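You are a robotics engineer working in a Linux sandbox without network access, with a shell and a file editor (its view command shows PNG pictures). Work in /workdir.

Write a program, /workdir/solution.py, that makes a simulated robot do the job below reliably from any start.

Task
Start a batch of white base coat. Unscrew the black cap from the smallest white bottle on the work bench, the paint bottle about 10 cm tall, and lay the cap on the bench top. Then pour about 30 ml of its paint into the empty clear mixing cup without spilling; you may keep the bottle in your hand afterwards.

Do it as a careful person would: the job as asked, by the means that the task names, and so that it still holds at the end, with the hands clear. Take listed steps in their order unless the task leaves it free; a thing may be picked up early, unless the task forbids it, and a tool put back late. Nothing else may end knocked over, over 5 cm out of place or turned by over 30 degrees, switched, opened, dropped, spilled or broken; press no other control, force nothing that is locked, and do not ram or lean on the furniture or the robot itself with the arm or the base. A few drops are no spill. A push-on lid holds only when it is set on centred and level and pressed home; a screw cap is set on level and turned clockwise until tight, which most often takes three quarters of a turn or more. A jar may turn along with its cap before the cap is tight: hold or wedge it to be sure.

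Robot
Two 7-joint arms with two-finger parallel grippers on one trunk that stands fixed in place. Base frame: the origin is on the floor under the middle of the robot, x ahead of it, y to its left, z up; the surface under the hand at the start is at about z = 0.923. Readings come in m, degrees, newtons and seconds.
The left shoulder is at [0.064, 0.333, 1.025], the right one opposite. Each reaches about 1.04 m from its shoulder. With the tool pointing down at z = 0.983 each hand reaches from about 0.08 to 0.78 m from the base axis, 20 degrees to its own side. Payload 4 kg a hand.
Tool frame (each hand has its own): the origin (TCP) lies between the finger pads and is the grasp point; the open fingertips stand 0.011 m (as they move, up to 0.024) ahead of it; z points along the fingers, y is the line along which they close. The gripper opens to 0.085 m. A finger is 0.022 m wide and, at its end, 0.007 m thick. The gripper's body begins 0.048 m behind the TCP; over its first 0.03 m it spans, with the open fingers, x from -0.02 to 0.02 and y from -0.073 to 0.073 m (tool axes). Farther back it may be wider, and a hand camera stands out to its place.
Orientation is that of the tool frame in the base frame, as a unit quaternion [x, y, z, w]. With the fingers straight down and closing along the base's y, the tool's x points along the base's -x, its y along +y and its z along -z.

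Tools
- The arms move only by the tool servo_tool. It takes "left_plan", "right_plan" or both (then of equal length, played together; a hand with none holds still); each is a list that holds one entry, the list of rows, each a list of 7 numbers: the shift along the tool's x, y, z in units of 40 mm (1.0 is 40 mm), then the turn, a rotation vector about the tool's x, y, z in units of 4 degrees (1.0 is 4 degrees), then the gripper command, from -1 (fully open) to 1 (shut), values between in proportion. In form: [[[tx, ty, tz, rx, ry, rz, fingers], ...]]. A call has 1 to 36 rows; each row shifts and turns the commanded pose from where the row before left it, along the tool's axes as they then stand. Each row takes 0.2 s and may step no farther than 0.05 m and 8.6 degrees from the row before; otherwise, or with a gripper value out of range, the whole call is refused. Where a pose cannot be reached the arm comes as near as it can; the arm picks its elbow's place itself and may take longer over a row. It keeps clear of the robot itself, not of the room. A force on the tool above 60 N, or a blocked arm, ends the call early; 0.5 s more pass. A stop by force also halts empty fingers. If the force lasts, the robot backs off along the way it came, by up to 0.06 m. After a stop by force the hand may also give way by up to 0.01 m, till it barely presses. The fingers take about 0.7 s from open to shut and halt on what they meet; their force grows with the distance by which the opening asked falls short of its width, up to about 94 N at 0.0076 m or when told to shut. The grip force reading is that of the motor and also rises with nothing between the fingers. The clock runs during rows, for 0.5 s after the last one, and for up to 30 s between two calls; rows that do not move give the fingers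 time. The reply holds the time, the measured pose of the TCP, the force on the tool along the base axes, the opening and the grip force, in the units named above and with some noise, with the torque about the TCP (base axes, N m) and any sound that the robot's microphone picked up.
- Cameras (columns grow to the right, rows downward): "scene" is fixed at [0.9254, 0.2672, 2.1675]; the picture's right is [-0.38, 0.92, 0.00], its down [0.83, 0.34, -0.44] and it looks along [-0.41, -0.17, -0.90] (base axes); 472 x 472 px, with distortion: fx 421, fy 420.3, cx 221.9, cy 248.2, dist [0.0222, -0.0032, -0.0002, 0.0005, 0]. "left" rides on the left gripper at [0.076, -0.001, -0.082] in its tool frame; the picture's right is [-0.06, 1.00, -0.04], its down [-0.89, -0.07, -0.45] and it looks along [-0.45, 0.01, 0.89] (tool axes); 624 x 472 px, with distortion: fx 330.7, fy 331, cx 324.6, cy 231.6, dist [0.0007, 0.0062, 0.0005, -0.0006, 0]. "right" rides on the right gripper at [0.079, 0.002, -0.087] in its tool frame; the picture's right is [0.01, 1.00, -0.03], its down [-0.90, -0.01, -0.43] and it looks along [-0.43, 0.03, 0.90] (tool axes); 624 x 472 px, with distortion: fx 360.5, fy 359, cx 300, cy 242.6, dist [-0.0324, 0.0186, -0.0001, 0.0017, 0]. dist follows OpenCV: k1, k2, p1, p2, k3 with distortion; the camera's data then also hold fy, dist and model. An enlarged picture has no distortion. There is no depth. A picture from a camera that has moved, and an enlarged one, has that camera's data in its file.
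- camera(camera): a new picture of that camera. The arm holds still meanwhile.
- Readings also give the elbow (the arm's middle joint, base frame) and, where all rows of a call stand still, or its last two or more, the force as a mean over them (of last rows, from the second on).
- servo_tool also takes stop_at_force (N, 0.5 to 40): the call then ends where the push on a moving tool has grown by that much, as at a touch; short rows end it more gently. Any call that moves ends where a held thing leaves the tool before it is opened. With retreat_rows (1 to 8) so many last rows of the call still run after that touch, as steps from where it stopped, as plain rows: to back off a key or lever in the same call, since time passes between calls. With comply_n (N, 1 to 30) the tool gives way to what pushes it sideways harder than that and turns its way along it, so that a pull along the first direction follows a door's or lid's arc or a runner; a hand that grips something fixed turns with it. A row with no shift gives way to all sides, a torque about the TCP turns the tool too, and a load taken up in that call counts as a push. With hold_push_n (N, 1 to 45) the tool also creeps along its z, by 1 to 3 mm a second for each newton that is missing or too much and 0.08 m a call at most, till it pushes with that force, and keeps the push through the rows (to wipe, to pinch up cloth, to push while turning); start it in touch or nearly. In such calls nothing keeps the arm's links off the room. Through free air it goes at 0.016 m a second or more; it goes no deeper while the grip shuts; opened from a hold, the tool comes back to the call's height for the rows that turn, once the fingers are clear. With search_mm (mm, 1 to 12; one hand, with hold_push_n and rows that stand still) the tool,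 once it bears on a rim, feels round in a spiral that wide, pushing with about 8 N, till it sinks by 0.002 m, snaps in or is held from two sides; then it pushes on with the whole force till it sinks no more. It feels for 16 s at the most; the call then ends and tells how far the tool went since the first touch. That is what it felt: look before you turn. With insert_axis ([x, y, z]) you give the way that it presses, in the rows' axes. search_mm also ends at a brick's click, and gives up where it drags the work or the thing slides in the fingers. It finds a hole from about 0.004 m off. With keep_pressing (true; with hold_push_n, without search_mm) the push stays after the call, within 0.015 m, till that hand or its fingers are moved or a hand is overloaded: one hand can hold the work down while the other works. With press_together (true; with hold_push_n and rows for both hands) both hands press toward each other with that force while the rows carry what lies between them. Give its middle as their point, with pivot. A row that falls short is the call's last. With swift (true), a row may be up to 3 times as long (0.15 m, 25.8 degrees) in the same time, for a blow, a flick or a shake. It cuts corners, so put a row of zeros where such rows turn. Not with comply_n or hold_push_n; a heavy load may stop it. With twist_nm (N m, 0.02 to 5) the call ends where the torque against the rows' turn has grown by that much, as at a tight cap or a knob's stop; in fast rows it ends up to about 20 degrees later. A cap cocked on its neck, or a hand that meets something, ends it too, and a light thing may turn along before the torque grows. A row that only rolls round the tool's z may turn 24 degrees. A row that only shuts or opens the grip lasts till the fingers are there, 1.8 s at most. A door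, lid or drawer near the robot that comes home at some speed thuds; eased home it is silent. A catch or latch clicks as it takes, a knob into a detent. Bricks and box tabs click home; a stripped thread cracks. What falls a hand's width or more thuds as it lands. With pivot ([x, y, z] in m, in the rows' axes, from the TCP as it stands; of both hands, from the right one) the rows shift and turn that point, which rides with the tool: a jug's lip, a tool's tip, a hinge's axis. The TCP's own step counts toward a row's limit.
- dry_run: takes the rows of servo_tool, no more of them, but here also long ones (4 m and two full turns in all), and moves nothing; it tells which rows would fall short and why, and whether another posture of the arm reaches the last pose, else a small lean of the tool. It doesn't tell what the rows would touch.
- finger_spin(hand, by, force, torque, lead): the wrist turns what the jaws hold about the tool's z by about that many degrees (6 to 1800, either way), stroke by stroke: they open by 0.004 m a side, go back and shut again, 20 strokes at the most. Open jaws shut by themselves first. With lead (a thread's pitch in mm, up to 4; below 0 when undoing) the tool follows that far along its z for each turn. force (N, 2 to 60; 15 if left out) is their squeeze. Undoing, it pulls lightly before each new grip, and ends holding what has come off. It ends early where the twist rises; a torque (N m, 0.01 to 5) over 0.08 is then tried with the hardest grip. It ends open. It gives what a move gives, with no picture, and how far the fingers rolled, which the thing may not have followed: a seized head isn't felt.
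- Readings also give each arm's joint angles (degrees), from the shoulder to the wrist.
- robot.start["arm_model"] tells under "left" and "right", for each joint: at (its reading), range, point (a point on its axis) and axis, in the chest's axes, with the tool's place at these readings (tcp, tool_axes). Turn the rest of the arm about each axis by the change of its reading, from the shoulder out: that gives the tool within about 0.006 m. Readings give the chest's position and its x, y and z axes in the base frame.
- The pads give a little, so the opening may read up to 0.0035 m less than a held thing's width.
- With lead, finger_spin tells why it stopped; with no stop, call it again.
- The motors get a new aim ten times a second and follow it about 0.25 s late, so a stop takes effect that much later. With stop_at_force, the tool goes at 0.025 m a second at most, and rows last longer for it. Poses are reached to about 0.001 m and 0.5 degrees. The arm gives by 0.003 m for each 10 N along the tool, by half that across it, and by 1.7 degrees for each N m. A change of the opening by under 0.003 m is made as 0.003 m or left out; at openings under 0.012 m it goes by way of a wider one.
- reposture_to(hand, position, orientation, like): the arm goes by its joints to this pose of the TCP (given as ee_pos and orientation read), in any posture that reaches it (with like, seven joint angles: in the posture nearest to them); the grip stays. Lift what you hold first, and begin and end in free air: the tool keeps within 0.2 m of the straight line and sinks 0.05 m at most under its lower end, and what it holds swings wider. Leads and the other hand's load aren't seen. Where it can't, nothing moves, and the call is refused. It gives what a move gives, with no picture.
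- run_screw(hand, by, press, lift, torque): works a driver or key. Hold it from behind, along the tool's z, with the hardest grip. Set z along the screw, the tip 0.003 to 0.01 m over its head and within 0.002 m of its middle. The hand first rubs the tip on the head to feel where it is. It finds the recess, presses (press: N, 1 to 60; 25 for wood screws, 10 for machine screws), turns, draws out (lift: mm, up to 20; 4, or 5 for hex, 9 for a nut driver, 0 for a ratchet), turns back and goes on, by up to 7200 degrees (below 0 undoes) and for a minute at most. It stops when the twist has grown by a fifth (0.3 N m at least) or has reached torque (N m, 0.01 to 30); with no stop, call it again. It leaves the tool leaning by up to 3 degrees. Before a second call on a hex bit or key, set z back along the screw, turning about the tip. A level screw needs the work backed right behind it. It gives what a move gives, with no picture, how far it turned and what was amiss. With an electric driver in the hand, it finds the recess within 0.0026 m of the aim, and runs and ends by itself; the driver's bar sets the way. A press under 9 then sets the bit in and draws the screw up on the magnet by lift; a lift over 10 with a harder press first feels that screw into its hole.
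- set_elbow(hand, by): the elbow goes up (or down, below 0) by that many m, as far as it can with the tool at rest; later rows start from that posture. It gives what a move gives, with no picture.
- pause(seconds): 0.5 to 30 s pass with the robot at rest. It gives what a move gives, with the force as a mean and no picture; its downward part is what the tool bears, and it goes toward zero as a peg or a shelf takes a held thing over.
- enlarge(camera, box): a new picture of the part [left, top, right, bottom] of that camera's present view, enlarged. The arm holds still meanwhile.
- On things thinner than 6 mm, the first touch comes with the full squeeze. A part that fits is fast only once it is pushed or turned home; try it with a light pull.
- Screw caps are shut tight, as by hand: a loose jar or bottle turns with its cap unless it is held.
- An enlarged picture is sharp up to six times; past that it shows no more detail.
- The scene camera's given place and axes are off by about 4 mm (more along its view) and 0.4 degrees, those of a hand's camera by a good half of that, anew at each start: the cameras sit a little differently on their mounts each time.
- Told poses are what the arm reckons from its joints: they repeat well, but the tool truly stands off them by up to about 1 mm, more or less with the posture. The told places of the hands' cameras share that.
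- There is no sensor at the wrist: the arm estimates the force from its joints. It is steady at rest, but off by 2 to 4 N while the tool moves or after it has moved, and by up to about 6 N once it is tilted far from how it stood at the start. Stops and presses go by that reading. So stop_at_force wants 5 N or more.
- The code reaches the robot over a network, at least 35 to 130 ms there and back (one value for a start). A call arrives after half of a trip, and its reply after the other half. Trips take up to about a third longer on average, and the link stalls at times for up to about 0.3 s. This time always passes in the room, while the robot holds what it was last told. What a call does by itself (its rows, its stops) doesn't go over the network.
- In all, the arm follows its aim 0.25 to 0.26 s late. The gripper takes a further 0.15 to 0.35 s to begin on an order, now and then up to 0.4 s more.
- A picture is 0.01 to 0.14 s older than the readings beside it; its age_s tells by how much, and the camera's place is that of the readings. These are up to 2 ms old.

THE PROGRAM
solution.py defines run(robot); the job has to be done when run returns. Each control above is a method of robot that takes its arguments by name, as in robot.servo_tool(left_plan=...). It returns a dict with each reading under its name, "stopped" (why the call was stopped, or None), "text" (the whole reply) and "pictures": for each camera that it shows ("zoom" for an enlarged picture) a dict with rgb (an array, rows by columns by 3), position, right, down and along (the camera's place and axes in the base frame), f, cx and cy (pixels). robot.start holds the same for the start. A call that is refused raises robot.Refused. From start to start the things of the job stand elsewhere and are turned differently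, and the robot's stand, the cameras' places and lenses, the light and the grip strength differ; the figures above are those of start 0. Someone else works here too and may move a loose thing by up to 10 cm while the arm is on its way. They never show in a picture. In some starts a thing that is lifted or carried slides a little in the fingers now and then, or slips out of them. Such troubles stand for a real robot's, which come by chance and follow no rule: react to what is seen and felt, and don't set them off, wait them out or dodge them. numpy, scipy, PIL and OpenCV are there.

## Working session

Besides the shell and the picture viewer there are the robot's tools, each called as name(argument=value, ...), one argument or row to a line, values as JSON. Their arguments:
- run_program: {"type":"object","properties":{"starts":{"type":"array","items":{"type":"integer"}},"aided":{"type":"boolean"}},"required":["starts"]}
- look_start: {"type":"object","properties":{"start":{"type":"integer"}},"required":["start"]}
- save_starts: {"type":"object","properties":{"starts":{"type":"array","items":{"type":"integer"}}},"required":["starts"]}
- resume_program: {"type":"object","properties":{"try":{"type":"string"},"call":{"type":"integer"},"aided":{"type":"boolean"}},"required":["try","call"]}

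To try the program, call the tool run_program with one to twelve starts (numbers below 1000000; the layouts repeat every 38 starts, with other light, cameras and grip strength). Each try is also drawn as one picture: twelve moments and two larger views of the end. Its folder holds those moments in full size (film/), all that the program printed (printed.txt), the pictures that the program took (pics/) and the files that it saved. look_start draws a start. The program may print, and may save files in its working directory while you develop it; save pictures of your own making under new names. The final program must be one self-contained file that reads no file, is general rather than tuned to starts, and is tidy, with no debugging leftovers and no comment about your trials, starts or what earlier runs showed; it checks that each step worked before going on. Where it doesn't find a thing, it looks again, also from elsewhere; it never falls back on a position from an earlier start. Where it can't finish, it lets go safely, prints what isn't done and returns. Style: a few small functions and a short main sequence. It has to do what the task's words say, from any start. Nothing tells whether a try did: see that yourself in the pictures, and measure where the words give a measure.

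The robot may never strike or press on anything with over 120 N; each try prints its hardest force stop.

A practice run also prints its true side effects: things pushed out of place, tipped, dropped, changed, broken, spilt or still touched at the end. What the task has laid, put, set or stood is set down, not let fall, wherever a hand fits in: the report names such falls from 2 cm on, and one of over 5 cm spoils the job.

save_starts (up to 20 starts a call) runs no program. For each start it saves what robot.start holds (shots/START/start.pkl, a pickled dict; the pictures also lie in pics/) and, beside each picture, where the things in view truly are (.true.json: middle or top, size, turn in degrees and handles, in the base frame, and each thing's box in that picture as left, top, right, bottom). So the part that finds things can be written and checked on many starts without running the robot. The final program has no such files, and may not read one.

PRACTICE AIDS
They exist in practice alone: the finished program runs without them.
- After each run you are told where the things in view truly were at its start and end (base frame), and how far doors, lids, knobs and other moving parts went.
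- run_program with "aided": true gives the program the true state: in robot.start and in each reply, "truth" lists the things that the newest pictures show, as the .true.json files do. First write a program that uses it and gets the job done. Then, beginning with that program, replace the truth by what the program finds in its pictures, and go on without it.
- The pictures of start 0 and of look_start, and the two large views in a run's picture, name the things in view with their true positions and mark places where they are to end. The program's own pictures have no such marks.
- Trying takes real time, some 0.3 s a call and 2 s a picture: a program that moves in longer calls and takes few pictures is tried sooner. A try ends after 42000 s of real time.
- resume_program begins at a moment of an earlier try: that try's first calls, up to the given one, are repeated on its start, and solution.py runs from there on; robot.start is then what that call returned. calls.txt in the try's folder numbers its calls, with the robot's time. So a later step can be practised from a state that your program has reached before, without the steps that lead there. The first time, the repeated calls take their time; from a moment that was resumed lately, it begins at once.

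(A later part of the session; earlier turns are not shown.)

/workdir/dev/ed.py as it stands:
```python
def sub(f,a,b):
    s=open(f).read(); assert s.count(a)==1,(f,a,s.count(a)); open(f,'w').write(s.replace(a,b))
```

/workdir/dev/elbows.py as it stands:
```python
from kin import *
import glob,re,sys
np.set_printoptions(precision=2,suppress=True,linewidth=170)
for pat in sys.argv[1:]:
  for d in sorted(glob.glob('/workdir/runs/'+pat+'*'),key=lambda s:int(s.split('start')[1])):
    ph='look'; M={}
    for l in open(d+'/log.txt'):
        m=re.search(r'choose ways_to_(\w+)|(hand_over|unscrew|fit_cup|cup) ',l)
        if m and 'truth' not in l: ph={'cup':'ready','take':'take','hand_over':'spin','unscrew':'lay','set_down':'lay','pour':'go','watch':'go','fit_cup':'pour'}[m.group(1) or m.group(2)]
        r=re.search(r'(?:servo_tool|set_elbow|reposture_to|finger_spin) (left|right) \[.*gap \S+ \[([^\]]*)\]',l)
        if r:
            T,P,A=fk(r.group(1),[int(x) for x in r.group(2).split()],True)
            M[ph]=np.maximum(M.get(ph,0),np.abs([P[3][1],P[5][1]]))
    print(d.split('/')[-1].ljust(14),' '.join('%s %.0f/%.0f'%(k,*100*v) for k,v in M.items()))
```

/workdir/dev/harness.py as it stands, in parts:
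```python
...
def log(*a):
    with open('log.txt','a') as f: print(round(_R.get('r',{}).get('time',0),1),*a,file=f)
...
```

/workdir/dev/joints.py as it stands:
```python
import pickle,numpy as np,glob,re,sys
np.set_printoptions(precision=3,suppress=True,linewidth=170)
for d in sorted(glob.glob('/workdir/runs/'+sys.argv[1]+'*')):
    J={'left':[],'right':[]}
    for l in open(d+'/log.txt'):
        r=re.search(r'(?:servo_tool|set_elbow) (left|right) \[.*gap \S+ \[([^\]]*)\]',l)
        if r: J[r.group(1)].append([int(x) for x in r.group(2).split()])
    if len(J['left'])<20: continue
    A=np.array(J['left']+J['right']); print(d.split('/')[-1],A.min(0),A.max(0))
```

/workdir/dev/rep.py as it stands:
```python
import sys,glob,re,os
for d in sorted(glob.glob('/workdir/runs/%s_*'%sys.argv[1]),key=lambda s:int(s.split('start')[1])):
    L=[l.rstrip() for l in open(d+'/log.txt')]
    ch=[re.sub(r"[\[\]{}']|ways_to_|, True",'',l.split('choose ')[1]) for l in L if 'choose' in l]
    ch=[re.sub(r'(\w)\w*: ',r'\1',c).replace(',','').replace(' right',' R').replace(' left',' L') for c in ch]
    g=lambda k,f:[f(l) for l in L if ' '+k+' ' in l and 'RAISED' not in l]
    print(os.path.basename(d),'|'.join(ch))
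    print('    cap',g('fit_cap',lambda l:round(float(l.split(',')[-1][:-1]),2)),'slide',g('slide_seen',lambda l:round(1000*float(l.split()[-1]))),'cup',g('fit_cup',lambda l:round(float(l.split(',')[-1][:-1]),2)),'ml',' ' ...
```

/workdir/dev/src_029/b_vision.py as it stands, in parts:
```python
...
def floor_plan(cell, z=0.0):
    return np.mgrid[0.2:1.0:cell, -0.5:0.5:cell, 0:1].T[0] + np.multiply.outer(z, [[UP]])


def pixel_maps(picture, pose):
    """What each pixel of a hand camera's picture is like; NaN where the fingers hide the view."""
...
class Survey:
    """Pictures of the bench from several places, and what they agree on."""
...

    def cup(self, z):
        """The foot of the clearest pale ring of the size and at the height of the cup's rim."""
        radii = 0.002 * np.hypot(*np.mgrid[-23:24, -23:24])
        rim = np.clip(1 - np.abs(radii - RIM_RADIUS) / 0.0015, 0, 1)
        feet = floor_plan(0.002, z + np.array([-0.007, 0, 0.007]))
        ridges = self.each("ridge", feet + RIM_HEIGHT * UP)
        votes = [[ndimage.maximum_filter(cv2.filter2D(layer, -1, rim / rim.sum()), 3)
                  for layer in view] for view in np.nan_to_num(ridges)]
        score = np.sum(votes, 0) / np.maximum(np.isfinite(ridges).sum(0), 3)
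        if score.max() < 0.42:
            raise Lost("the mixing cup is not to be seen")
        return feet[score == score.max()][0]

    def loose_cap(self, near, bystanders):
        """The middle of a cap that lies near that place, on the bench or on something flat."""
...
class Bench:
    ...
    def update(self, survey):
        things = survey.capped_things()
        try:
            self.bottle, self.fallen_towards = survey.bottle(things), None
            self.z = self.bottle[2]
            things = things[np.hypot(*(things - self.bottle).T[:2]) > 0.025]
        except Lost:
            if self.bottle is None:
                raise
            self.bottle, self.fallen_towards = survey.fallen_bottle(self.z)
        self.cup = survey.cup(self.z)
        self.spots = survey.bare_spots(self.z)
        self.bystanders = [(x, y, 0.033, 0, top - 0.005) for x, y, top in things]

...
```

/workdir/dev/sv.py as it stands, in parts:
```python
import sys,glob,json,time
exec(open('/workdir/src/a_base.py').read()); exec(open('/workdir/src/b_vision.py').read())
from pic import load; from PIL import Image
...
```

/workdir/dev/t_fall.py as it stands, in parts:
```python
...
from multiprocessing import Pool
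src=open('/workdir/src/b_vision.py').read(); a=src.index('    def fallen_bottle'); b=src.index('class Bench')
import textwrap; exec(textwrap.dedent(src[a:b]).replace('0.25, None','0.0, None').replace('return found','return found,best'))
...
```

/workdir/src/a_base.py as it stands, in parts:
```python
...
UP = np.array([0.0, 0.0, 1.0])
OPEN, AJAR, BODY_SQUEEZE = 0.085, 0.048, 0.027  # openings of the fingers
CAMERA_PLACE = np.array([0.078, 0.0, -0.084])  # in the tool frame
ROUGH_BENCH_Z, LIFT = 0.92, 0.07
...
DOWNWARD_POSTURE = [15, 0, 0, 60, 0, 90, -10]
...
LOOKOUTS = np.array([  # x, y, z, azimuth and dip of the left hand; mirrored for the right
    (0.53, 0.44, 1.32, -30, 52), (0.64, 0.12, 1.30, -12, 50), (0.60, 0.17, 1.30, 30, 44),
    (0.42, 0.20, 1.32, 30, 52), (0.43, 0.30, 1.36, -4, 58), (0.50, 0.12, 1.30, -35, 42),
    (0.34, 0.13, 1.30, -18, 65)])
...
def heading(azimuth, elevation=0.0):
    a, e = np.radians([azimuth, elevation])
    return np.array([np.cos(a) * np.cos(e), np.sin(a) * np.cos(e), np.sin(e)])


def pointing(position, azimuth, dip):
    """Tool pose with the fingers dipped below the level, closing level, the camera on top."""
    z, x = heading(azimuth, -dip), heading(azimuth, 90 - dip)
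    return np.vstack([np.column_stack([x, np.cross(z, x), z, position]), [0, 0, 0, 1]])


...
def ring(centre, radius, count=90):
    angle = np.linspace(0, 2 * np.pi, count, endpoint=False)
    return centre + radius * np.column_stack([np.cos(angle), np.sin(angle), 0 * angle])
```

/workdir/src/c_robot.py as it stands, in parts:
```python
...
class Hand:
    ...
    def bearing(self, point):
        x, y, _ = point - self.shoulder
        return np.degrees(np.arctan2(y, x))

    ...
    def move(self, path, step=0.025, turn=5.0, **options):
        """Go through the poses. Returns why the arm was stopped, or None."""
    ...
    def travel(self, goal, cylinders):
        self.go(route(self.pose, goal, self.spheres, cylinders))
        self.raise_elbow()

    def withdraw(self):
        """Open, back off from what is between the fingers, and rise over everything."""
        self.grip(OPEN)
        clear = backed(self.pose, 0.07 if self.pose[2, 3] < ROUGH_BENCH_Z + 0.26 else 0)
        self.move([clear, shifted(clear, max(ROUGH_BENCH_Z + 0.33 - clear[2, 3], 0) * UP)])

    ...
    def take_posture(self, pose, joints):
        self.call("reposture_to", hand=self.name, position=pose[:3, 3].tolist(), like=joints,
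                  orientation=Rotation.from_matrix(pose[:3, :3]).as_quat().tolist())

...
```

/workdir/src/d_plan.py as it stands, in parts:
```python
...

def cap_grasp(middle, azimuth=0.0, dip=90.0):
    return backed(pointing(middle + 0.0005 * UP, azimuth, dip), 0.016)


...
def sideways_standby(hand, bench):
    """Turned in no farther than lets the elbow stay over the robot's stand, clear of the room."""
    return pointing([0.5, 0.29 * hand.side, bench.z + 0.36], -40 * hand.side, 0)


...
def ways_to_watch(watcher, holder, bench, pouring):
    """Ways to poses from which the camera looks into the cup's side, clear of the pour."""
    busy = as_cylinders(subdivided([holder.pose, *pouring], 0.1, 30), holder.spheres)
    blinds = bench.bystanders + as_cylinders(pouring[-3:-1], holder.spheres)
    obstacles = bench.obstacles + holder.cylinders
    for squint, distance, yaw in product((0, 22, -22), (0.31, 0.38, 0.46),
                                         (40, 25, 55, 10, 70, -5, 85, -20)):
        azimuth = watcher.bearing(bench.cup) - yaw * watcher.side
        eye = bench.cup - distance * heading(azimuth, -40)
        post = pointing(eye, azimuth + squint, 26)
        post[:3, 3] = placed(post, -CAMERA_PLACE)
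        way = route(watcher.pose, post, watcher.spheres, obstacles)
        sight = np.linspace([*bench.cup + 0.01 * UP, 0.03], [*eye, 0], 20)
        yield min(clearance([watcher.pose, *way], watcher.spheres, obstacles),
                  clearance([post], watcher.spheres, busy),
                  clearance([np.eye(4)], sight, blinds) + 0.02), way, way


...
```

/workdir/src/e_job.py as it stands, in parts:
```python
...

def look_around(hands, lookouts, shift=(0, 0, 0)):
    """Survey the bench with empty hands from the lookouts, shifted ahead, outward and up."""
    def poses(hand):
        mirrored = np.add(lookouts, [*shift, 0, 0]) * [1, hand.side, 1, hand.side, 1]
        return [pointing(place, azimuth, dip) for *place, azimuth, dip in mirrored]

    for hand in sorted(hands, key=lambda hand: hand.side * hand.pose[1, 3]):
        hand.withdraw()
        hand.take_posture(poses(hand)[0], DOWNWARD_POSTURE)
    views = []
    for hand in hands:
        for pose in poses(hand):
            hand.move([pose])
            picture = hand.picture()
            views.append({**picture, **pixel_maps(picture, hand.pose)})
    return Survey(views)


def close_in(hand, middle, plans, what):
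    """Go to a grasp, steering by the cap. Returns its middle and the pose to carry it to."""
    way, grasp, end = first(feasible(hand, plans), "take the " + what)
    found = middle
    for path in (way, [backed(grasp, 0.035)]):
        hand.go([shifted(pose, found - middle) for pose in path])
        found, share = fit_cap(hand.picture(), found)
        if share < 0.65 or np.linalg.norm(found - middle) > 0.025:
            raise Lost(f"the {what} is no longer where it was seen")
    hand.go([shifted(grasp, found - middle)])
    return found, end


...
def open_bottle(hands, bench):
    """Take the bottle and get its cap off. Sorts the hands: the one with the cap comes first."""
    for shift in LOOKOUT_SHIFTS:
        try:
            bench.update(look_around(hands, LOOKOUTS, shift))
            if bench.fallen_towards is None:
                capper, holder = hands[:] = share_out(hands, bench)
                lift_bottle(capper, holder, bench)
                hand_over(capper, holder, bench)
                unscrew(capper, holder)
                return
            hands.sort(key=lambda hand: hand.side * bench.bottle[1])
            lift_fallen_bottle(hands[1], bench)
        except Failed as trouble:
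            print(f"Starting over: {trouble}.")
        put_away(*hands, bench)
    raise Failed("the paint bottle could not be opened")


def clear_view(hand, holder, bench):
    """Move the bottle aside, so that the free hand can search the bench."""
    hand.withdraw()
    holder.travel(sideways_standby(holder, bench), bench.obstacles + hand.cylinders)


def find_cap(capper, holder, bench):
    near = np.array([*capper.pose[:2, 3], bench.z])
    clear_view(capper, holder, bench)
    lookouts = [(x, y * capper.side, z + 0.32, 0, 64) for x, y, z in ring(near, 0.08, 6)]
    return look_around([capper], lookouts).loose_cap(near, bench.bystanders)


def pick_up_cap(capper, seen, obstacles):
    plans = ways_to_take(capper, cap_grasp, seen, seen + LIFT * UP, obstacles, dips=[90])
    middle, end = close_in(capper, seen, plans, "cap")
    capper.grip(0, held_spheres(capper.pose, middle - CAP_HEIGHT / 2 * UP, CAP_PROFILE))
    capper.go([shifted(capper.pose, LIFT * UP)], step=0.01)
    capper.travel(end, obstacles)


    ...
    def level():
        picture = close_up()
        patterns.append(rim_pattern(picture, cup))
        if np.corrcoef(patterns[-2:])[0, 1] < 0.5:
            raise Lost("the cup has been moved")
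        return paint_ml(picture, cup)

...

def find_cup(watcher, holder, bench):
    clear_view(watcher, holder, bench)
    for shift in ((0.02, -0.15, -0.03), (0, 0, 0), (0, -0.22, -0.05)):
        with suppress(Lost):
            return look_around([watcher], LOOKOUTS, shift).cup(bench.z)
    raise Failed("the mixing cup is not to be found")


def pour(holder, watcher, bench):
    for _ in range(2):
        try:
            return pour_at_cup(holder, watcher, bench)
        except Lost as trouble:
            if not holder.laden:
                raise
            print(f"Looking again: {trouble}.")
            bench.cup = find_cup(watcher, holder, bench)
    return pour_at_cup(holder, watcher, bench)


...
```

```bash
cd /workdir/dev && python3 elbows.py 034; python3 joints.py 034; python3 rep.py 034 | cut -c1-260
```

```text
034_start3     look 39/54 ready 35/49 take 43/47 spin 39/37 lay 46/52 go 66/62 pour 58/68
034_start26    look 39/54 ready 35/49 take 43/47 spin 38/37 lay 46/52 go 57/45 pour 54/49
034_start28    look 40/54 ready 39/53 take 34/29 spin 34/19 lay 41/49 go 65/67 pour 65/70
034_start29    look 39/54 ready 35/49 take 38/49 spin 33/25 lay 40/49 go 35/40 pour 35/49
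034_start26 [ -45  -35  -62   21  -43 -102  -78] [ 93  54  90 132 117 118 163]
034_start28 [ -45  -61  -36   22  -33 -106 -112] [127  56 103 134 169 117 157]
034_start29 [ -45   -8  -26   20  -84  -91 -161] [ 76  42  69 130 176 118 150]
034_start3 [ -44  -70  -32   20  -34 -102 -157] [ 88  42 107 131 174 118 153]
034_start3 take L d75 y0 0.044|set_down L y-30 0.048|take L d90 y0 0.068|set_down L y-30 0.144|pour R y20 s-30 0.029|watch L y40 s0 d0.31 0.04|pour R y20 s-15 0.035|watch L y40 s0 d0.31 0.044
    cap [1.0, 1.0, 0.98, 0.98, 0.96] slide [2, -2] cup [0.87, 0.46] ml 0 0 0 0 0 0 0 10 16 16 16 16 16 16 16 16 16 15 16 16 16 12 17 15 20 18 24 26 27 29 29 30 31 ["158.1 set_down RAISED Lost('the left hand has lost what it held')"]
034_start26 take R d75 y0 0.074|set_down R y-30 0.049|take R d90 y0 0.153|set_down R y-30 0.163|pour L y20 s-70 0.03|watch R y10 s0 d0.46 0.044|pour L y20 s-70 0.032|watch R y10 s22 d0.46 0.031
    cap [1.0, 0.96, 1.0, 1.0, 1.0] slide [4, -2] cup [0.84, 0.51] ml 0 0 0 0 0 0 0 1 9 16 16 16 16 16 16 16 15 16 15 16 16 16 12 16 13 17 15 21 19 25 26 27 29 29 29 30 ["140.0 set_down RAISED Lost('the right hand has lost what it held')"]
034_start28 take R d75 y0 0.248|set_down R y-30 0.03|take R d90 y0 0.102|set_down R y-30 0.099|pour L y40 s0 0.037|watch R y40 s0 d0.31 0.059|pour L y20 s-70 0.02|watch R y40 s0 d0.31 0.066|pour L y20 s-50 0.02|watch R y40 s0 d0.31 0.066
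    cap [1.0, 1.0, 0.92, 0.97, 0.97] slide [8, -3] cup [0.82, 0.19, 0.21] ml 0 0 0 0 0 0 0 7 13 ["145.8 set_down RAISED Lost('the right hand has lost what it held')", "341.1 cup RAISED Lost('the mixing cup is not to be seen')"]
034_start29 take L d75 y0 0.033|set_down L y-30 0.043|take L d90 y0 0.057|pour R y20 s-30 0.029|watch L y40 s0 d0.31 0.066|pour R y20 s-30 0.037|watch L y40 s0 d0.31 0.066
    cap [1.0, 0.94, 0.4] slide [3, -2] cup [0.96, 0.52] ml 0 0 0 0 0 3 9 16 16 16 16 16 16 16 16 16 16 16 12 17 14 20 19 24 27 28 28 29 ["158.1 set_down RAISED Lost('the left hand has lost what it held')"]
```

```bash
cd /workdir; grep -n " cup \|fit_cup" runs/034_start28/log.txt | cut -c1-140; grep -v truth runs/034_start28/log.txt | tail -9 | cut -c1-330; ls runs/034_start28/pics/*right.png | xargs -n1 basename | tail -26 | tr '\n' ' '
```

```text
39:49.7 cup [0.298 0.124 0.928]
130:202.6 fit_cup (array([0.299 , 0.1249, 0.9265]), 0.8166666666666667)
172:281.9 cup [ 0.612  -0.424   0.9211]
181:304.0 fit_cup (array([ 0.6072, -0.4237,  0.93  ]), 0.19444444444444445)
202:341.1 cup RAISED Lost('the mixing cup is not to be seen')
220:366.5 cup [ 0.532  -0.312   0.9211]
229:385.6 fit_cup (array([ 0.5303, -0.3028,  0.9274]), 0.2111111111111111)
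390.4     servo_tool right [ 0.3421 -0.4887  1.2499] tilt 26.3 gap 0.0851 [ 46 -47  68  96 -15  75  69] elbow 1.3181 F 0.1 [(-19, 8)] 
393.2     servo_tool right [ 0.4801 -0.3307  1.2584] tilt 59.9 gap 0.0851 [14 -6 12 80  2 75 -2] elbow 1.4438 F 0.1 [(-27, 8)] 
393.2 meeting_place [ 0.38   -0.12    1.1496]
396.3     servo_tool left [ 0.3803 -0.1186  1.0836] tilt 0.1 gap 0.0346 [  5  37 -25 124  70 -68 -15] elbow 1.3639 F 57.9 [(1, 8)] 
399.1     servo_tool right [ 0.3798 -0.1183  1.2021] tilt 89.9 gap 0.0851 [ 30  11  -4  66   1 104  11] elbow 1.4382 F 0.1 [(-117, 8)] 
400.7     servo_tool right [ 0.3801 -0.1186  1.2021] tilt 89.9 gap 0.0479 [ 30  11  -4  66   0 103  11] elbow 1.4382 F 0.0 [(-117, 8)] 
402.6     servo_tool right [ 0.3791 -0.1163  1.1282] tilt 89.2 gap 0.0486 [30  9 -4 81  0 89 12] elbow 1.4401 F 4.3 [(-48, 9)] 
403.4     servo_tool right [ 0.3802 -0.1168  1.1234] tilt 89.5 gap 0.049 [30  9 -4 82  1 88 11] elbow 1.4401 F 5.8 [(-47, 8)] 
404.8     servo_tool right [ 0.3782 -0.1151  1.1227] tilt 89.7 gap 0.0281 [30 10 -4 82  1 88 11] elbow 1.4401 F 6.5 [(-51, 6)] 
111_right.png 123_right.png 131_right.png 174_right.png 176_right.png 178_right.png 180_right.png 182_right.png 185_right.png 187_right.png 196_right.png 206_right.png 208_right.png 210_right.png 212_right.png 215_right.png 217_right.png 219_right.png 224_right.png 227_right.png 229_right.png 231_right.png 233_right.png 235_right.png 237_right.png 246_right.png 
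```

```bash
cd /workdir && python3 - <<'EOF'
exec(open('dev/ed.py').read())
f='src/e_job.py'; s=open(f).read()
if 'def look_near' not in s:
    def swap(s,a,b,new): i=s.index(a); j=s.index(b); return s[:i]+new+s[j:]
    s=swap(s,'def look_around','def close_in','''def look_around(tours):
    """Survey the bench with empty hands, each going through its list of poses."""
    for hand in sorted(tours, key=lambda hand: hand.side * hand.pose[1, 3]):
        hand.withdraw()
        hand.take_posture(tours[hand][0], DOWNWARD_POSTURE)
    views = []
    for hand, poses in tours.items():
        for pose in poses:
            hand.move([pose])
            picture = hand.picture()
            views.append({**picture, **pixel_maps(picture, hand.pose)})
    return Survey(views)


def look_near(hand, holder, bench, place):
    """Move the bottle aside, and survey the bench round a place with the free hand."""
    hand.withdraw()
    holder.travel(sideways_standby(holder, bench), bench.obstacles + hand.cylinders)
    return look_around({hand: local_tour(hand, place)})


''')
    s=swap(s,'def clear_view','def pick_up_cap','''def find_cap(capper, holder, bench):
    near = np.array([*capper.pose[:2, 3], bench.z])
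    return look_near(capper, holder, bench, near).loose_cap(near, bench.bystanders)


''')
    s=swap(s,'def find_cup','def pour(holder','''def find_cup(watcher, holder, bench):
    with suppress(Lost):
        return look_near(watcher, holder, bench, bench.cup).cup(bench.cup, within=0.16)
    return look_around({watcher: bench_tour(watcher, (0, -0.2, -0.03))}).cup(bench.cup)


''')
    open(f,'w').write(s)
    sub(f,'look_around(hands, LOOKOUTS, shift)','look_around({hand: bench_tour(hand, shift) for hand in hands})')
    sub('src/d_plan.py','''def cap_grasp(''','''def bench_tour(hand, shift):
    """The hand's poses at the lookouts, shifted ahead, outward and up."""
    mirrored = np.add(LOOKOUTS, [*shift, 0, 0]) * [1, hand.side, 1, hand.side, 1]
    return [pointing(place, azimuth, dip) for *place, azimuth, dip in mirrored]


def local_tour(hand, place):
    """Poses in easy reach from which the hand's camera looks down at a place on the bench."""
    azimuth, distance = hand.bearing(place), np.linalg.norm((place - hand.shoulder)[:2])
    short = distance - np.clip(distance - 0.2, 0.42, 0.52)
    dip = np.degrees(np.arctan2(0.4, short)) - CAMERA_DIP
    middle = place - short * heading(azimuth) + 0.33 * UP
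    return [pointing(position, azimuth, dip) for position in ring(middle, 0.07, 6)]


def cap_grasp(''')
    sub('src/d_plan.py','azimuth + squint, 26)','azimuth + squint, 26)')
    sub('src/a_base.py','CAMERA_PLACE = np.array([0.078, 0.0, -0.084])  # in the tool frame','CAMERA_PLACE, CAMERA_DIP = np.array([0.078, 0.0, -0.084]), 26  # in the tool frame')
    f='src/b_vision.py'
    sub(f,'    def cup(self, z):','    def cup(self, near, within=np.inf):')
    sub(f,'floor_plan(0.002, z + np.array([-0.007, 0, 0.007]))','floor_plan(0.002, near[2] + np.array([-0.007, 0, 0.007]))')
    sub(f,'''np.isfinite(ridges).sum(0), 3)
''','''np.isfinite(ridges).sum(0), 3)
        score *= np.linalg.norm(feet - near, axis=-1) < within
''')
    sub(f,'survey.cup(self.z)','survey.cup(self.z * UP)')
EOF
cat > dev/cupmoved.py <<'EOF'

_pour=pour
def pour(h,w,b):
    b.cup=b.cup+0.09*heading(float(b.cup[0]*1e5%360)); log('FAKE cup',b.cup); return _pour(h,w,b)
def dose(holder,pose_at,level): return level()
EOF
./build.sh dev/harness.py dev/dropcap2.py dev/cupmoved.py; awk 'length>100' src/*.py | wc -l; grep -n "clear_view\|look_around(" src/*.py
```

```text
0
src/e_job.py:3:def look_around(tours):
src/e_job.py:21:    return look_around({hand: local_tour(hand, place)})
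src/e_job.py:158:            bench.update(look_around({hand: bench_tour(hand, shift) for hand in hands}))
src/e_job.py:259:    return look_around({watcher: bench_tour(watcher, (0, -0.2, -0.03))}).cup(bench.cup)
```

run_program(
  starts=[28,13,26,30,19],
  aided=true,
)

```text
start 28: the program ran to its end; ended at 248 s after 137 calls; force stops 0; side effects: none; picture: runs/035_start28/film.png
truly, at the start (base frame, m): white paint bottle middle [0.702, -0.217, 0.976], turned -22.0 degrees; work bench top top [0.553, 0.087, 0.928], turned -89.0 degrees; mixing cup middle [0.297, 0.125, 0.969], turned -75.0 degrees; bottle cap middle [0.512, 0.098, 1.087], turned -37.0 degrees; gloss clear bottle middle [0.512, 0.098, 1.011], turned -37.0 degrees; bottle cap middle [0.511, 0.326, 1.124], turned -43.0 degrees; reducer bottle middle [0.511, 0.326, 1.029], turned -43.0 degrees; paper slip middle [0.516, -0.174, 0.931], its own corners [[0.488, -0.164, 0.93], [0.522, -0.203, 0.93], [0.543, -0.184, 0.93], [0.509, -0.145, 0.93]], 100% lying open; cup lid middle [0.516, -0.174, 0.931], turned -89.0 degrees; nitrile glove middle [0.552, -0.33, 0.938]; bottle cap middle [0.59, 0.377, 1.02], turned -111.0 degrees; bottle cap middle [0.702, -0.217, 1.02], turned -22.0 degrees; candy paint bottle middle [0.59, 0.377, 0.976], turned -111.0 degrees
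truly, at the end (base frame, m): white paint bottle middle [0.296, 0.139, 1.251], turned 26.0 degrees; work bench top top [0.553, 0.087, 0.928], turned -89.0 degrees; mixing cup middle [0.297, 0.125, 0.969], turned -75.0 degrees; bottle cap middle [0.36, -0.1, 0.936], turned -105.0 degrees; paper slip middle [0.516, -0.174, 0.931], its own corners [[0.488, -0.164, 0.93], [0.522, -0.203, 0.93], [0.543, -0.184, 0.93], [0.509, -0.145, 0.93]], 100% lying open; cup lid middle [0.516, -0.174, 0.931], turned -89.0 degrees; gloss clear bottle middle [0.512, 0.098, 1.011], turned -37.0 degrees; bottle cap middle [0.512, 0.098, 1.087], turned -37.0 degrees; bottle cap middle [0.511, 0.326, 1.124], turned -43.0 degrees; nitrile glove middle [0.552, -0.33, 0.938]; reducer bottle middle [0.511, 0.326, 1.029], turned -43.0 degrees; bottle cap middle [0.59, 0.377, 1.02], turned -111.0 degrees
Looking again: the right hand has lost what it held.
Looking again: the cup is no longer where it was seen.
Done: the cap lies on the bench and the cup holds 0 ml.

start 13: the program ran to its end; ended at 246 s after 138 calls; force stops 0; side effects: none; picture: runs/035_start13/film.png
truly, at the start (base frame, m): white paint bottle middle [0.75, -0.106, 0.959], turned 180.0 degrees; work bench top top [0.927, 0.164, 0.911], turned -87.0 degrees; mixing cup middle [0.719, 0.087, 0.952], turned 146.0 degrees
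truly, at the end (base frame, m): white paint bottle middle [0.716, 0.095, 1.248], turned -106.0 degrees; work bench top top [0.927, 0.164, 0.911], turned -87.0 degrees; mixing cup middle [0.719, 0.087, 0.952], turned 146.0 degrees; bottle cap middle [0.661, -0.079, 0.919], turned 107.0 degrees; bottle cap middle [0.899, 0.185, 1.07], turned -101.0 degrees; paper slip middle [0.897, -0.097, 0.914], its own corners [[0.869, -0.088, 0.913], [0.905, -0.126, 0.913], [0.925, -0.106, 0.913], [0.89, -0.068, 0.913]], 100% lying open; cup lid middle [0.897, -0.097, 0.914], turned -87.0 degrees; gloss clear bottle middle [0.899, 0.185, 0.994], turned -101.0 degrees; nitrile glove middle [0.938, -0.252, 0.922]; bottle cap middle [0.899, 0.396, 1.107], turned -141.0 degrees; reducer bottle middle [0.899, 0.396, 1.012], turned -141.0 degrees
Looking again: the right hand has lost what it held.
Looking again: the cup is no longer where it was seen.
Done: the cap lies on the bench and the cup holds 0 ml.

start 26: the program ran to its end; ended at 241 s after 145 calls; force stops 0; side effects: none; picture: runs/035_start26/film.png
truly, at the start (base frame, m): white paint bottle middle [0.438, 0.141, 0.967], turned 139.0 degrees; work bench top top [0.604, -0.129, 0.919], turned 94.0 degrees; mixing cup middle [0.831, -0.138, 0.96], turned -25.0 degrees; bottle cap middle [0.438, 0.141, 1.01], turned 139.0 degrees; bottle cap middle [0.637, -0.137, 1.077], turned 136.0 degrees; cotton swab middle [0.357, -0.267, 0.92], turned 146.0 degrees; nitrile glove middle [0.394, 0.257, 0.93]; gloss clear bottle middle [0.637, -0.137, 1.001], turned 136.0 degrees; bottle cap middle [0.639, -0.347, 1.114], turned 39.0 degrees; masking film roll middle [0.338, 0.41, 0.927], turned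 162.0 degrees; bottle cap middle [0.581, -0.401, 1.01], turned 115.0 degrees; reducer bottle middle [0.639, -0.347, 1.02], turned 39.0 degrees; nitrile glove middle [0.587, 0.287, 0.929]; candy paint bottle middle [0.581, -0.401, 0.967], turned 115.0 degrees; paper slip middle [0.63, 0.133, 0.922], its own corners [[0.658, 0.124, 0.921], [0.622, 0.161, 0.921], [0.602, 0.142, 0.921], [0.638, 0.104, 0.921]], 100% lying open; cup lid middle [0.63, 0.133, 0.922], turned 94.0 degrees
truly, at the end (base frame, m): white paint bottle middle [0.834, -0.13, 1.253], turned 169.0 degrees; work bench top top [0.604, -0.129, 0.919], turned 94.0 degrees; mixing cup middle [0.831, -0.138, 0.96], turned -25.0 degrees; bottle cap middle [0.639, -0.347, 1.114], turned 39.0 degrees; bottle cap middle [0.637, -0.137, 1.077], turned 136.0 degrees; reducer bottle middle [0.639, -0.347, 1.02], turned 39.0 degrees; bottle cap middle [0.581, -0.401, 1.01], turned 115.0 degrees; gloss clear bottle middle [0.637, -0.137, 1.001], turned 136.0 degrees; candy paint bottle middle [0.581, -0.401, 0.967], turned 115.0 degrees; sanding pad middle [0.688, -0.463, 0.92], turned 93.0 degrees; paper towel middle [0.418, -0.515, 0.934], its own corners [[0.524, -0.558, 0.924], [0.471, -0.425, 0.922], [0.311, -0.481, 0.919], [0.369, -0.574, 0.919]], 74% lying open; bottle cap middle [0.373, 0.068, 0.931], turned 30.0 degrees; right glasses arm middle [0.422, -0.605, 0.925], turned to 0.0 degrees (shut 84.0, open 0.0); paper slip middle [0.63, 0.133, 0.922], its own corners [[0.658, 0.124, 0.921], [0.622, 0.161, 0.921], [0.602, 0.142, 0.921], [0.638, 0.104, 0.921]], 100% lying open; cup lid middle [0.63, 0.133, 0.922], turned 94.0 degrees
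truly, parts that move: right glasses arm turns from 84 (shut) to 0 (open) degrees: 0 at the start, 0 to 0 on the way, 0 at the end
Looking again: the right hand has lost what it held.
Looking again: the cap is no longer where it was seen.
Looking again: the cup is no longer where it was seen.
Done: the cap lies on the bench and the cup holds 0 ml.

start 30: the program ran to its end; ended at 259 s after 137 calls; force stops 0; side effects: none; picture: runs/035_start30/film.png
truly, at the start (base frame, m): white paint bottle middle [0.639, 0.003, 0.966], turned -120.0 degrees; work bench top top [0.541, 0.088, 0.917], turned -91.0 degrees; mixing cup middle [0.293, -0.056, 0.958], turned -18.0 degrees; bottle cap middle [0.503, 0.116, 1.076], turned -148.0 degrees; bottle cap middle [0.517, 0.322, 1.113], turned -98.0 degrees; gloss clear bottle middle [0.503, 0.116, 1.0], turned -148.0 degrees; reducer bottle middle [0.517, 0.322, 1.019], turned -98.0 degrees; paper slip middle [0.495, -0.171, 0.92], its own corners [[0.468, -0.16, 0.919], [0.501, -0.2, 0.919], [0.523, -0.182, 0.919], [0.49, -0.142, 0.919]], 100% lying open; cup lid middle [0.495, -0.171, 0.92], turned -91.0 degrees; bottle cap middle [0.589, 0.357, 1.009], turned -52.0 degrees; bottle cap middle [0.639, 0.003, 1.009], turned -120.0 degrees; nitrile glove middle [0.527, -0.328, 0.928]; candy paint bottle middle [0.589, 0.357, 0.966], turned -52.0 degrees
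truly, at the end (base frame, m): white paint bottle middle [0.288, -0.064, 1.25], turned -134.0 degrees; work bench top top [0.541, 0.088, 0.917], turned -91.0 degrees; mixing cup middle [0.293, -0.056, 0.958], turned -18.0 degrees; gloss clear bottle middle [0.503, 0.116, 1.0], turned -148.0 degrees; bottle cap middle [0.42, -0.001, 0.926], turned 134.0 degrees; bottle cap middle [0.503, 0.116, 1.076], turned -148.0 degrees; reducer bottle middle [0.517, 0.322, 1.019], turned -98.0 degrees; bottle cap middle [0.517, 0.322, 1.113], turned -98.0 degrees; bottle cap middle [0.589, 0.357, 1.009], turned -52.0 degrees; candy paint bottle middle [0.589, 0.357, 0.966], turned -52.0 degrees; paper slip middle [0.495, -0.171, 0.92], its own corners [[0.468, -0.16, 0.919], [0.501, -0.2, 0.919], [0.523, -0.182, 0.919], [0.49, -0.142, 0.919]], 100% lying open; cup lid middle [0.495, -0.171, 0.92], turned -91.0 degrees; cotton swab middle [0.685, 0.207, 0.919], turned -72.0 degrees; sanding pad middle [0.548, 0.472, 0.919], turned -35.0 degrees
Looking again: the left hand has lost what it held.
Looking again: the cup is no longer where it was seen.
Done: the cap lies on the bench and the cup holds 0 ml.

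start 19: the program ran to its end; ended at 244 s after 137 calls; force stops 0; side effects: none; picture: runs/035_start19/film.png
truly, at the start (base frame, m): white paint bottle middle [0.587, -0.161, 0.968], turned -117.0 degrees; work bench top top [0.575, 0.058, 0.92], turned -95.0 degrees; mixing cup middle [0.624, 0.077, 0.961], turned 58.0 degrees; bottle cap middle [0.536, 0.076, 1.079], turned -46.0 degrees; bottle cap middle [0.554, 0.288, 1.116], turned -119.0 degrees; gloss clear bottle middle [0.536, 0.076, 1.003], turned -46.0 degrees; reducer bottle middle [0.554, 0.288, 1.021], turned -119.0 degrees; bottle cap middle [0.587, -0.161, 1.012], turned -117.0 degrees; paper slip middle [0.512, -0.197, 0.923], its own corners [[0.485, -0.184, 0.922], [0.515, -0.226, 0.922], [0.538, -0.21, 0.922], [0.508, -0.168, 0.922]], 100% lying open; cup lid middle [0.512, -0.197, 0.923], turned -95.0 degrees; nitrile glove middle [0.532, -0.356, 0.93]; bottle cap middle [0.635, 0.329, 1.012], turned -105.0 degrees; candy paint bottle middle [0.635, 0.329, 0.968], turned -105.0 degrees
truly, at the end (base frame, m): white paint bottle middle [0.634, 0.075, 1.255], turned -112.0 degrees; work bench top top [0.575, 0.058, 0.92], turned -95.0 degrees; mixing cup middle [0.624, 0.077, 0.961], turned 58.0 degrees; bottle cap middle [0.554, 0.288, 1.116], turned -119.0 degrees; reducer bottle middle [0.554, 0.288, 1.021], turned -119.0 degrees; bottle cap middle [0.536, 0.076, 1.079], turned -46.0 degrees; bottle cap middle [0.635, 0.329, 1.012], turned -105.0 degrees; gloss clear bottle middle [0.536, 0.076, 1.003], turned -46.0 degrees; candy paint bottle middle [0.635, 0.329, 0.968], turned -105.0 degrees; sanding pad middle [0.603, 0.432, 0.922], turned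 -48.0 degrees; cotton swab middle [0.717, 0.193, 0.921], turned -34.0 degrees; bottle cap middle [0.401, -0.041, 0.928], turned -176.0 degrees; light towel middle [0.588, 0.653, 0.927], its own corners [[0.436, 0.743, 0.922], [0.557, 0.511, 0.921], [0.753, 0.567, 0.921], [0.648, 0.796, 0.932]], 52% lying open; paper slip middle [0.512, -0.197, 0.923], its own corners [[0.485, -0.184, 0.922], [0.515, -0.226, 0.922], [0.538, -0.21, 0.922], [0.508, -0.168, 0.922]], 100% lying open; cup lid middle [0.512, -0.197, 0.923], turned -95.0 degrees; paper towel middle [0.818, 0.409, 0.93], its own corners [[0.721, 0.47, 0.927], [0.747, 0.33, 0.924], [0.915, 0.343, 0.92], [0.886, 0.492, 0.92]], 82% lying open
Looking again: the left hand has lost what it held.
Looking again: the cup is no longer where it was seen.
Done: the cap lies on the bench and the cup holds 0 ml.
```

```bash
cd /workdir/dev && python3 elbows.py 035; for d in ../runs/035*; do echo $d; grep -h "^[0-9.]* \(cup\|FAKE\|fit_cup\|loose_cap\)" $d/log.txt | cut -d' ' -f2- | cut -c1-52 | tr -s ' ' | tr '\n' ';'; echo; done
```

```text
035_start13    look 39/54 ready 41/49 take 36/33 spin 35/23 lay 39/49 go 60/37 pour 46/49
035_start19    look 39/54 ready 35/49 take 43/45 spin 38/35 lay 45/50 go 35/53 pour 33/49
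035_start26    look 40/54 ready 47/50 take 42/49 spin 36/37 lay 45/52 go 69/49 pour 51/53
035_start28    look 40/54 ready 35/49 take 34/29 spin 34/19 lay 36/49 go 37/53 pour 48/49
035_start30    look 39/54 ready 35/49 take 40/41 spin 35/31 lay 43/49 go 37/47 pour 38/54
../runs/035_start13
cup [0.72 0.088 0.906];loose_cap [ 0.66 -0.08 0.92];FAKE cup [0.81 0.088 0.906];fit_cup (array([0.8176, 0.0903, 0.9093]), 0.23888888;cup [0.716 0.084 0.913];fit_cup (array([0.7195, 0.0861, 0.9106]), 0.98888888;
../runs/035_start19
cup [0.622 0.078 0.92 ];loose_cap [ 0.4 -0.04 0.9268];FAKE cup [ 0.6376 -0.0106 0.92 ];fit_cup (array([ 0.6368, -0.0026, 0.9174]), 0.28333;cup [0.622 0.08 0.92 ];fit_cup (array([0.6246, 0.0778, 0.9185]), 0.96666666;
../runs/035_start26
cup [ 0.832 -0.136 0.917];loose_cap [0.372 0.068 0.9307];loose_cap [0.372 0.068 0.9307];FAKE cup [ 0.9009 -0.0781 0.917 ];fit_cup (array([ 0.9139, -0.0753, 0.9163]), 0.25555;cup [ 0.832 -0.14 0.917];fit_cup (array([ 0.8309, -0.1382, 0.9195]), 0.81666;
../runs/035_start28
cup [0.296 0.126 0.926];loose_cap [ 0.352 -0.1 0.9367];FAKE cup [0.3116 0.2146 0.926 ];fit_cup (array([0.3158, 0.2073, 0.9311]), 0.20555555;cup [0.296 0.124 0.926];fit_cup (array([0.2981, 0.1243, 0.9264]), 0.84444444;
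../runs/035_start30
cup [ 0.292 -0.056 0.912];loose_cap [0.42 0. 0.9245];FAKE cup [0.3609 0.0019 0.912 ];fit_cup (array([0.3627, 0.0061, 0.9202]), 0.22222222;cup [ 0.29 -0.056 0.912];fit_cup (array([ 0.2924, -0.0566, 0.9161]), 0.83333;
```

```bash
cd /workdir && cat build.sh && ./build.sh && wc -l solution.py && awk 'length>100' solution.py | wc -l && python3 -m pyflakes solution.py; ls runs | tail -5; ls dev
```

```text
#!/bin/sh
cd /workdir; cat src/?_*.py "$@" > solution.py; python3 -m py_compile solution.py; rm -rf __pycache__
1047 solution.py
0
035_start13
035_start19
035_start26
035_start28
035_start30
a_base_old.py
aided1.py
b_vision_old.py
cal.py
cupgone.py
cupmoved.py
dropcap.py
dropcap2.py
e1.py
e2.py
e3.py
e4.py
e5.py
ed.py
elbows.py
fault1.py
final_029.py
harness.py
hist.py
joints.py
kin.py
lastzoom.py
lib0.py
lib1.py
m.png
m0.png
m1.png
mont.py
only_survey.py
peek.py
pic.py
pre.py
rep.py
sidecap.py
slides.py
src_029
stop1.py
sv.py
sv2.py
svdata.py
t_cap.py
t_cap2.py
t_cap3.py
t_crop.py
t_cup.py
t_fall.py
t_feat.py
t_feat2.py
t_fing.py
t_floor.py
t_floor2.py
t_gap.py
t_ml.py
t_ml2.py
t_ml3.py
t_ml4.py
t_nocup.py
t_plan.py
t_plan2.py
t_plan3.py
t_plan4.py
t_scale.py
t_stay.py
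t_stay2.py
t_stay3.py
t_sv.py
topple.py
touch.py
truth.py
watchers.py
z027.png
z1.png
z2.png
z3.png
z4.png
python3.13: No module named pyflakes
```

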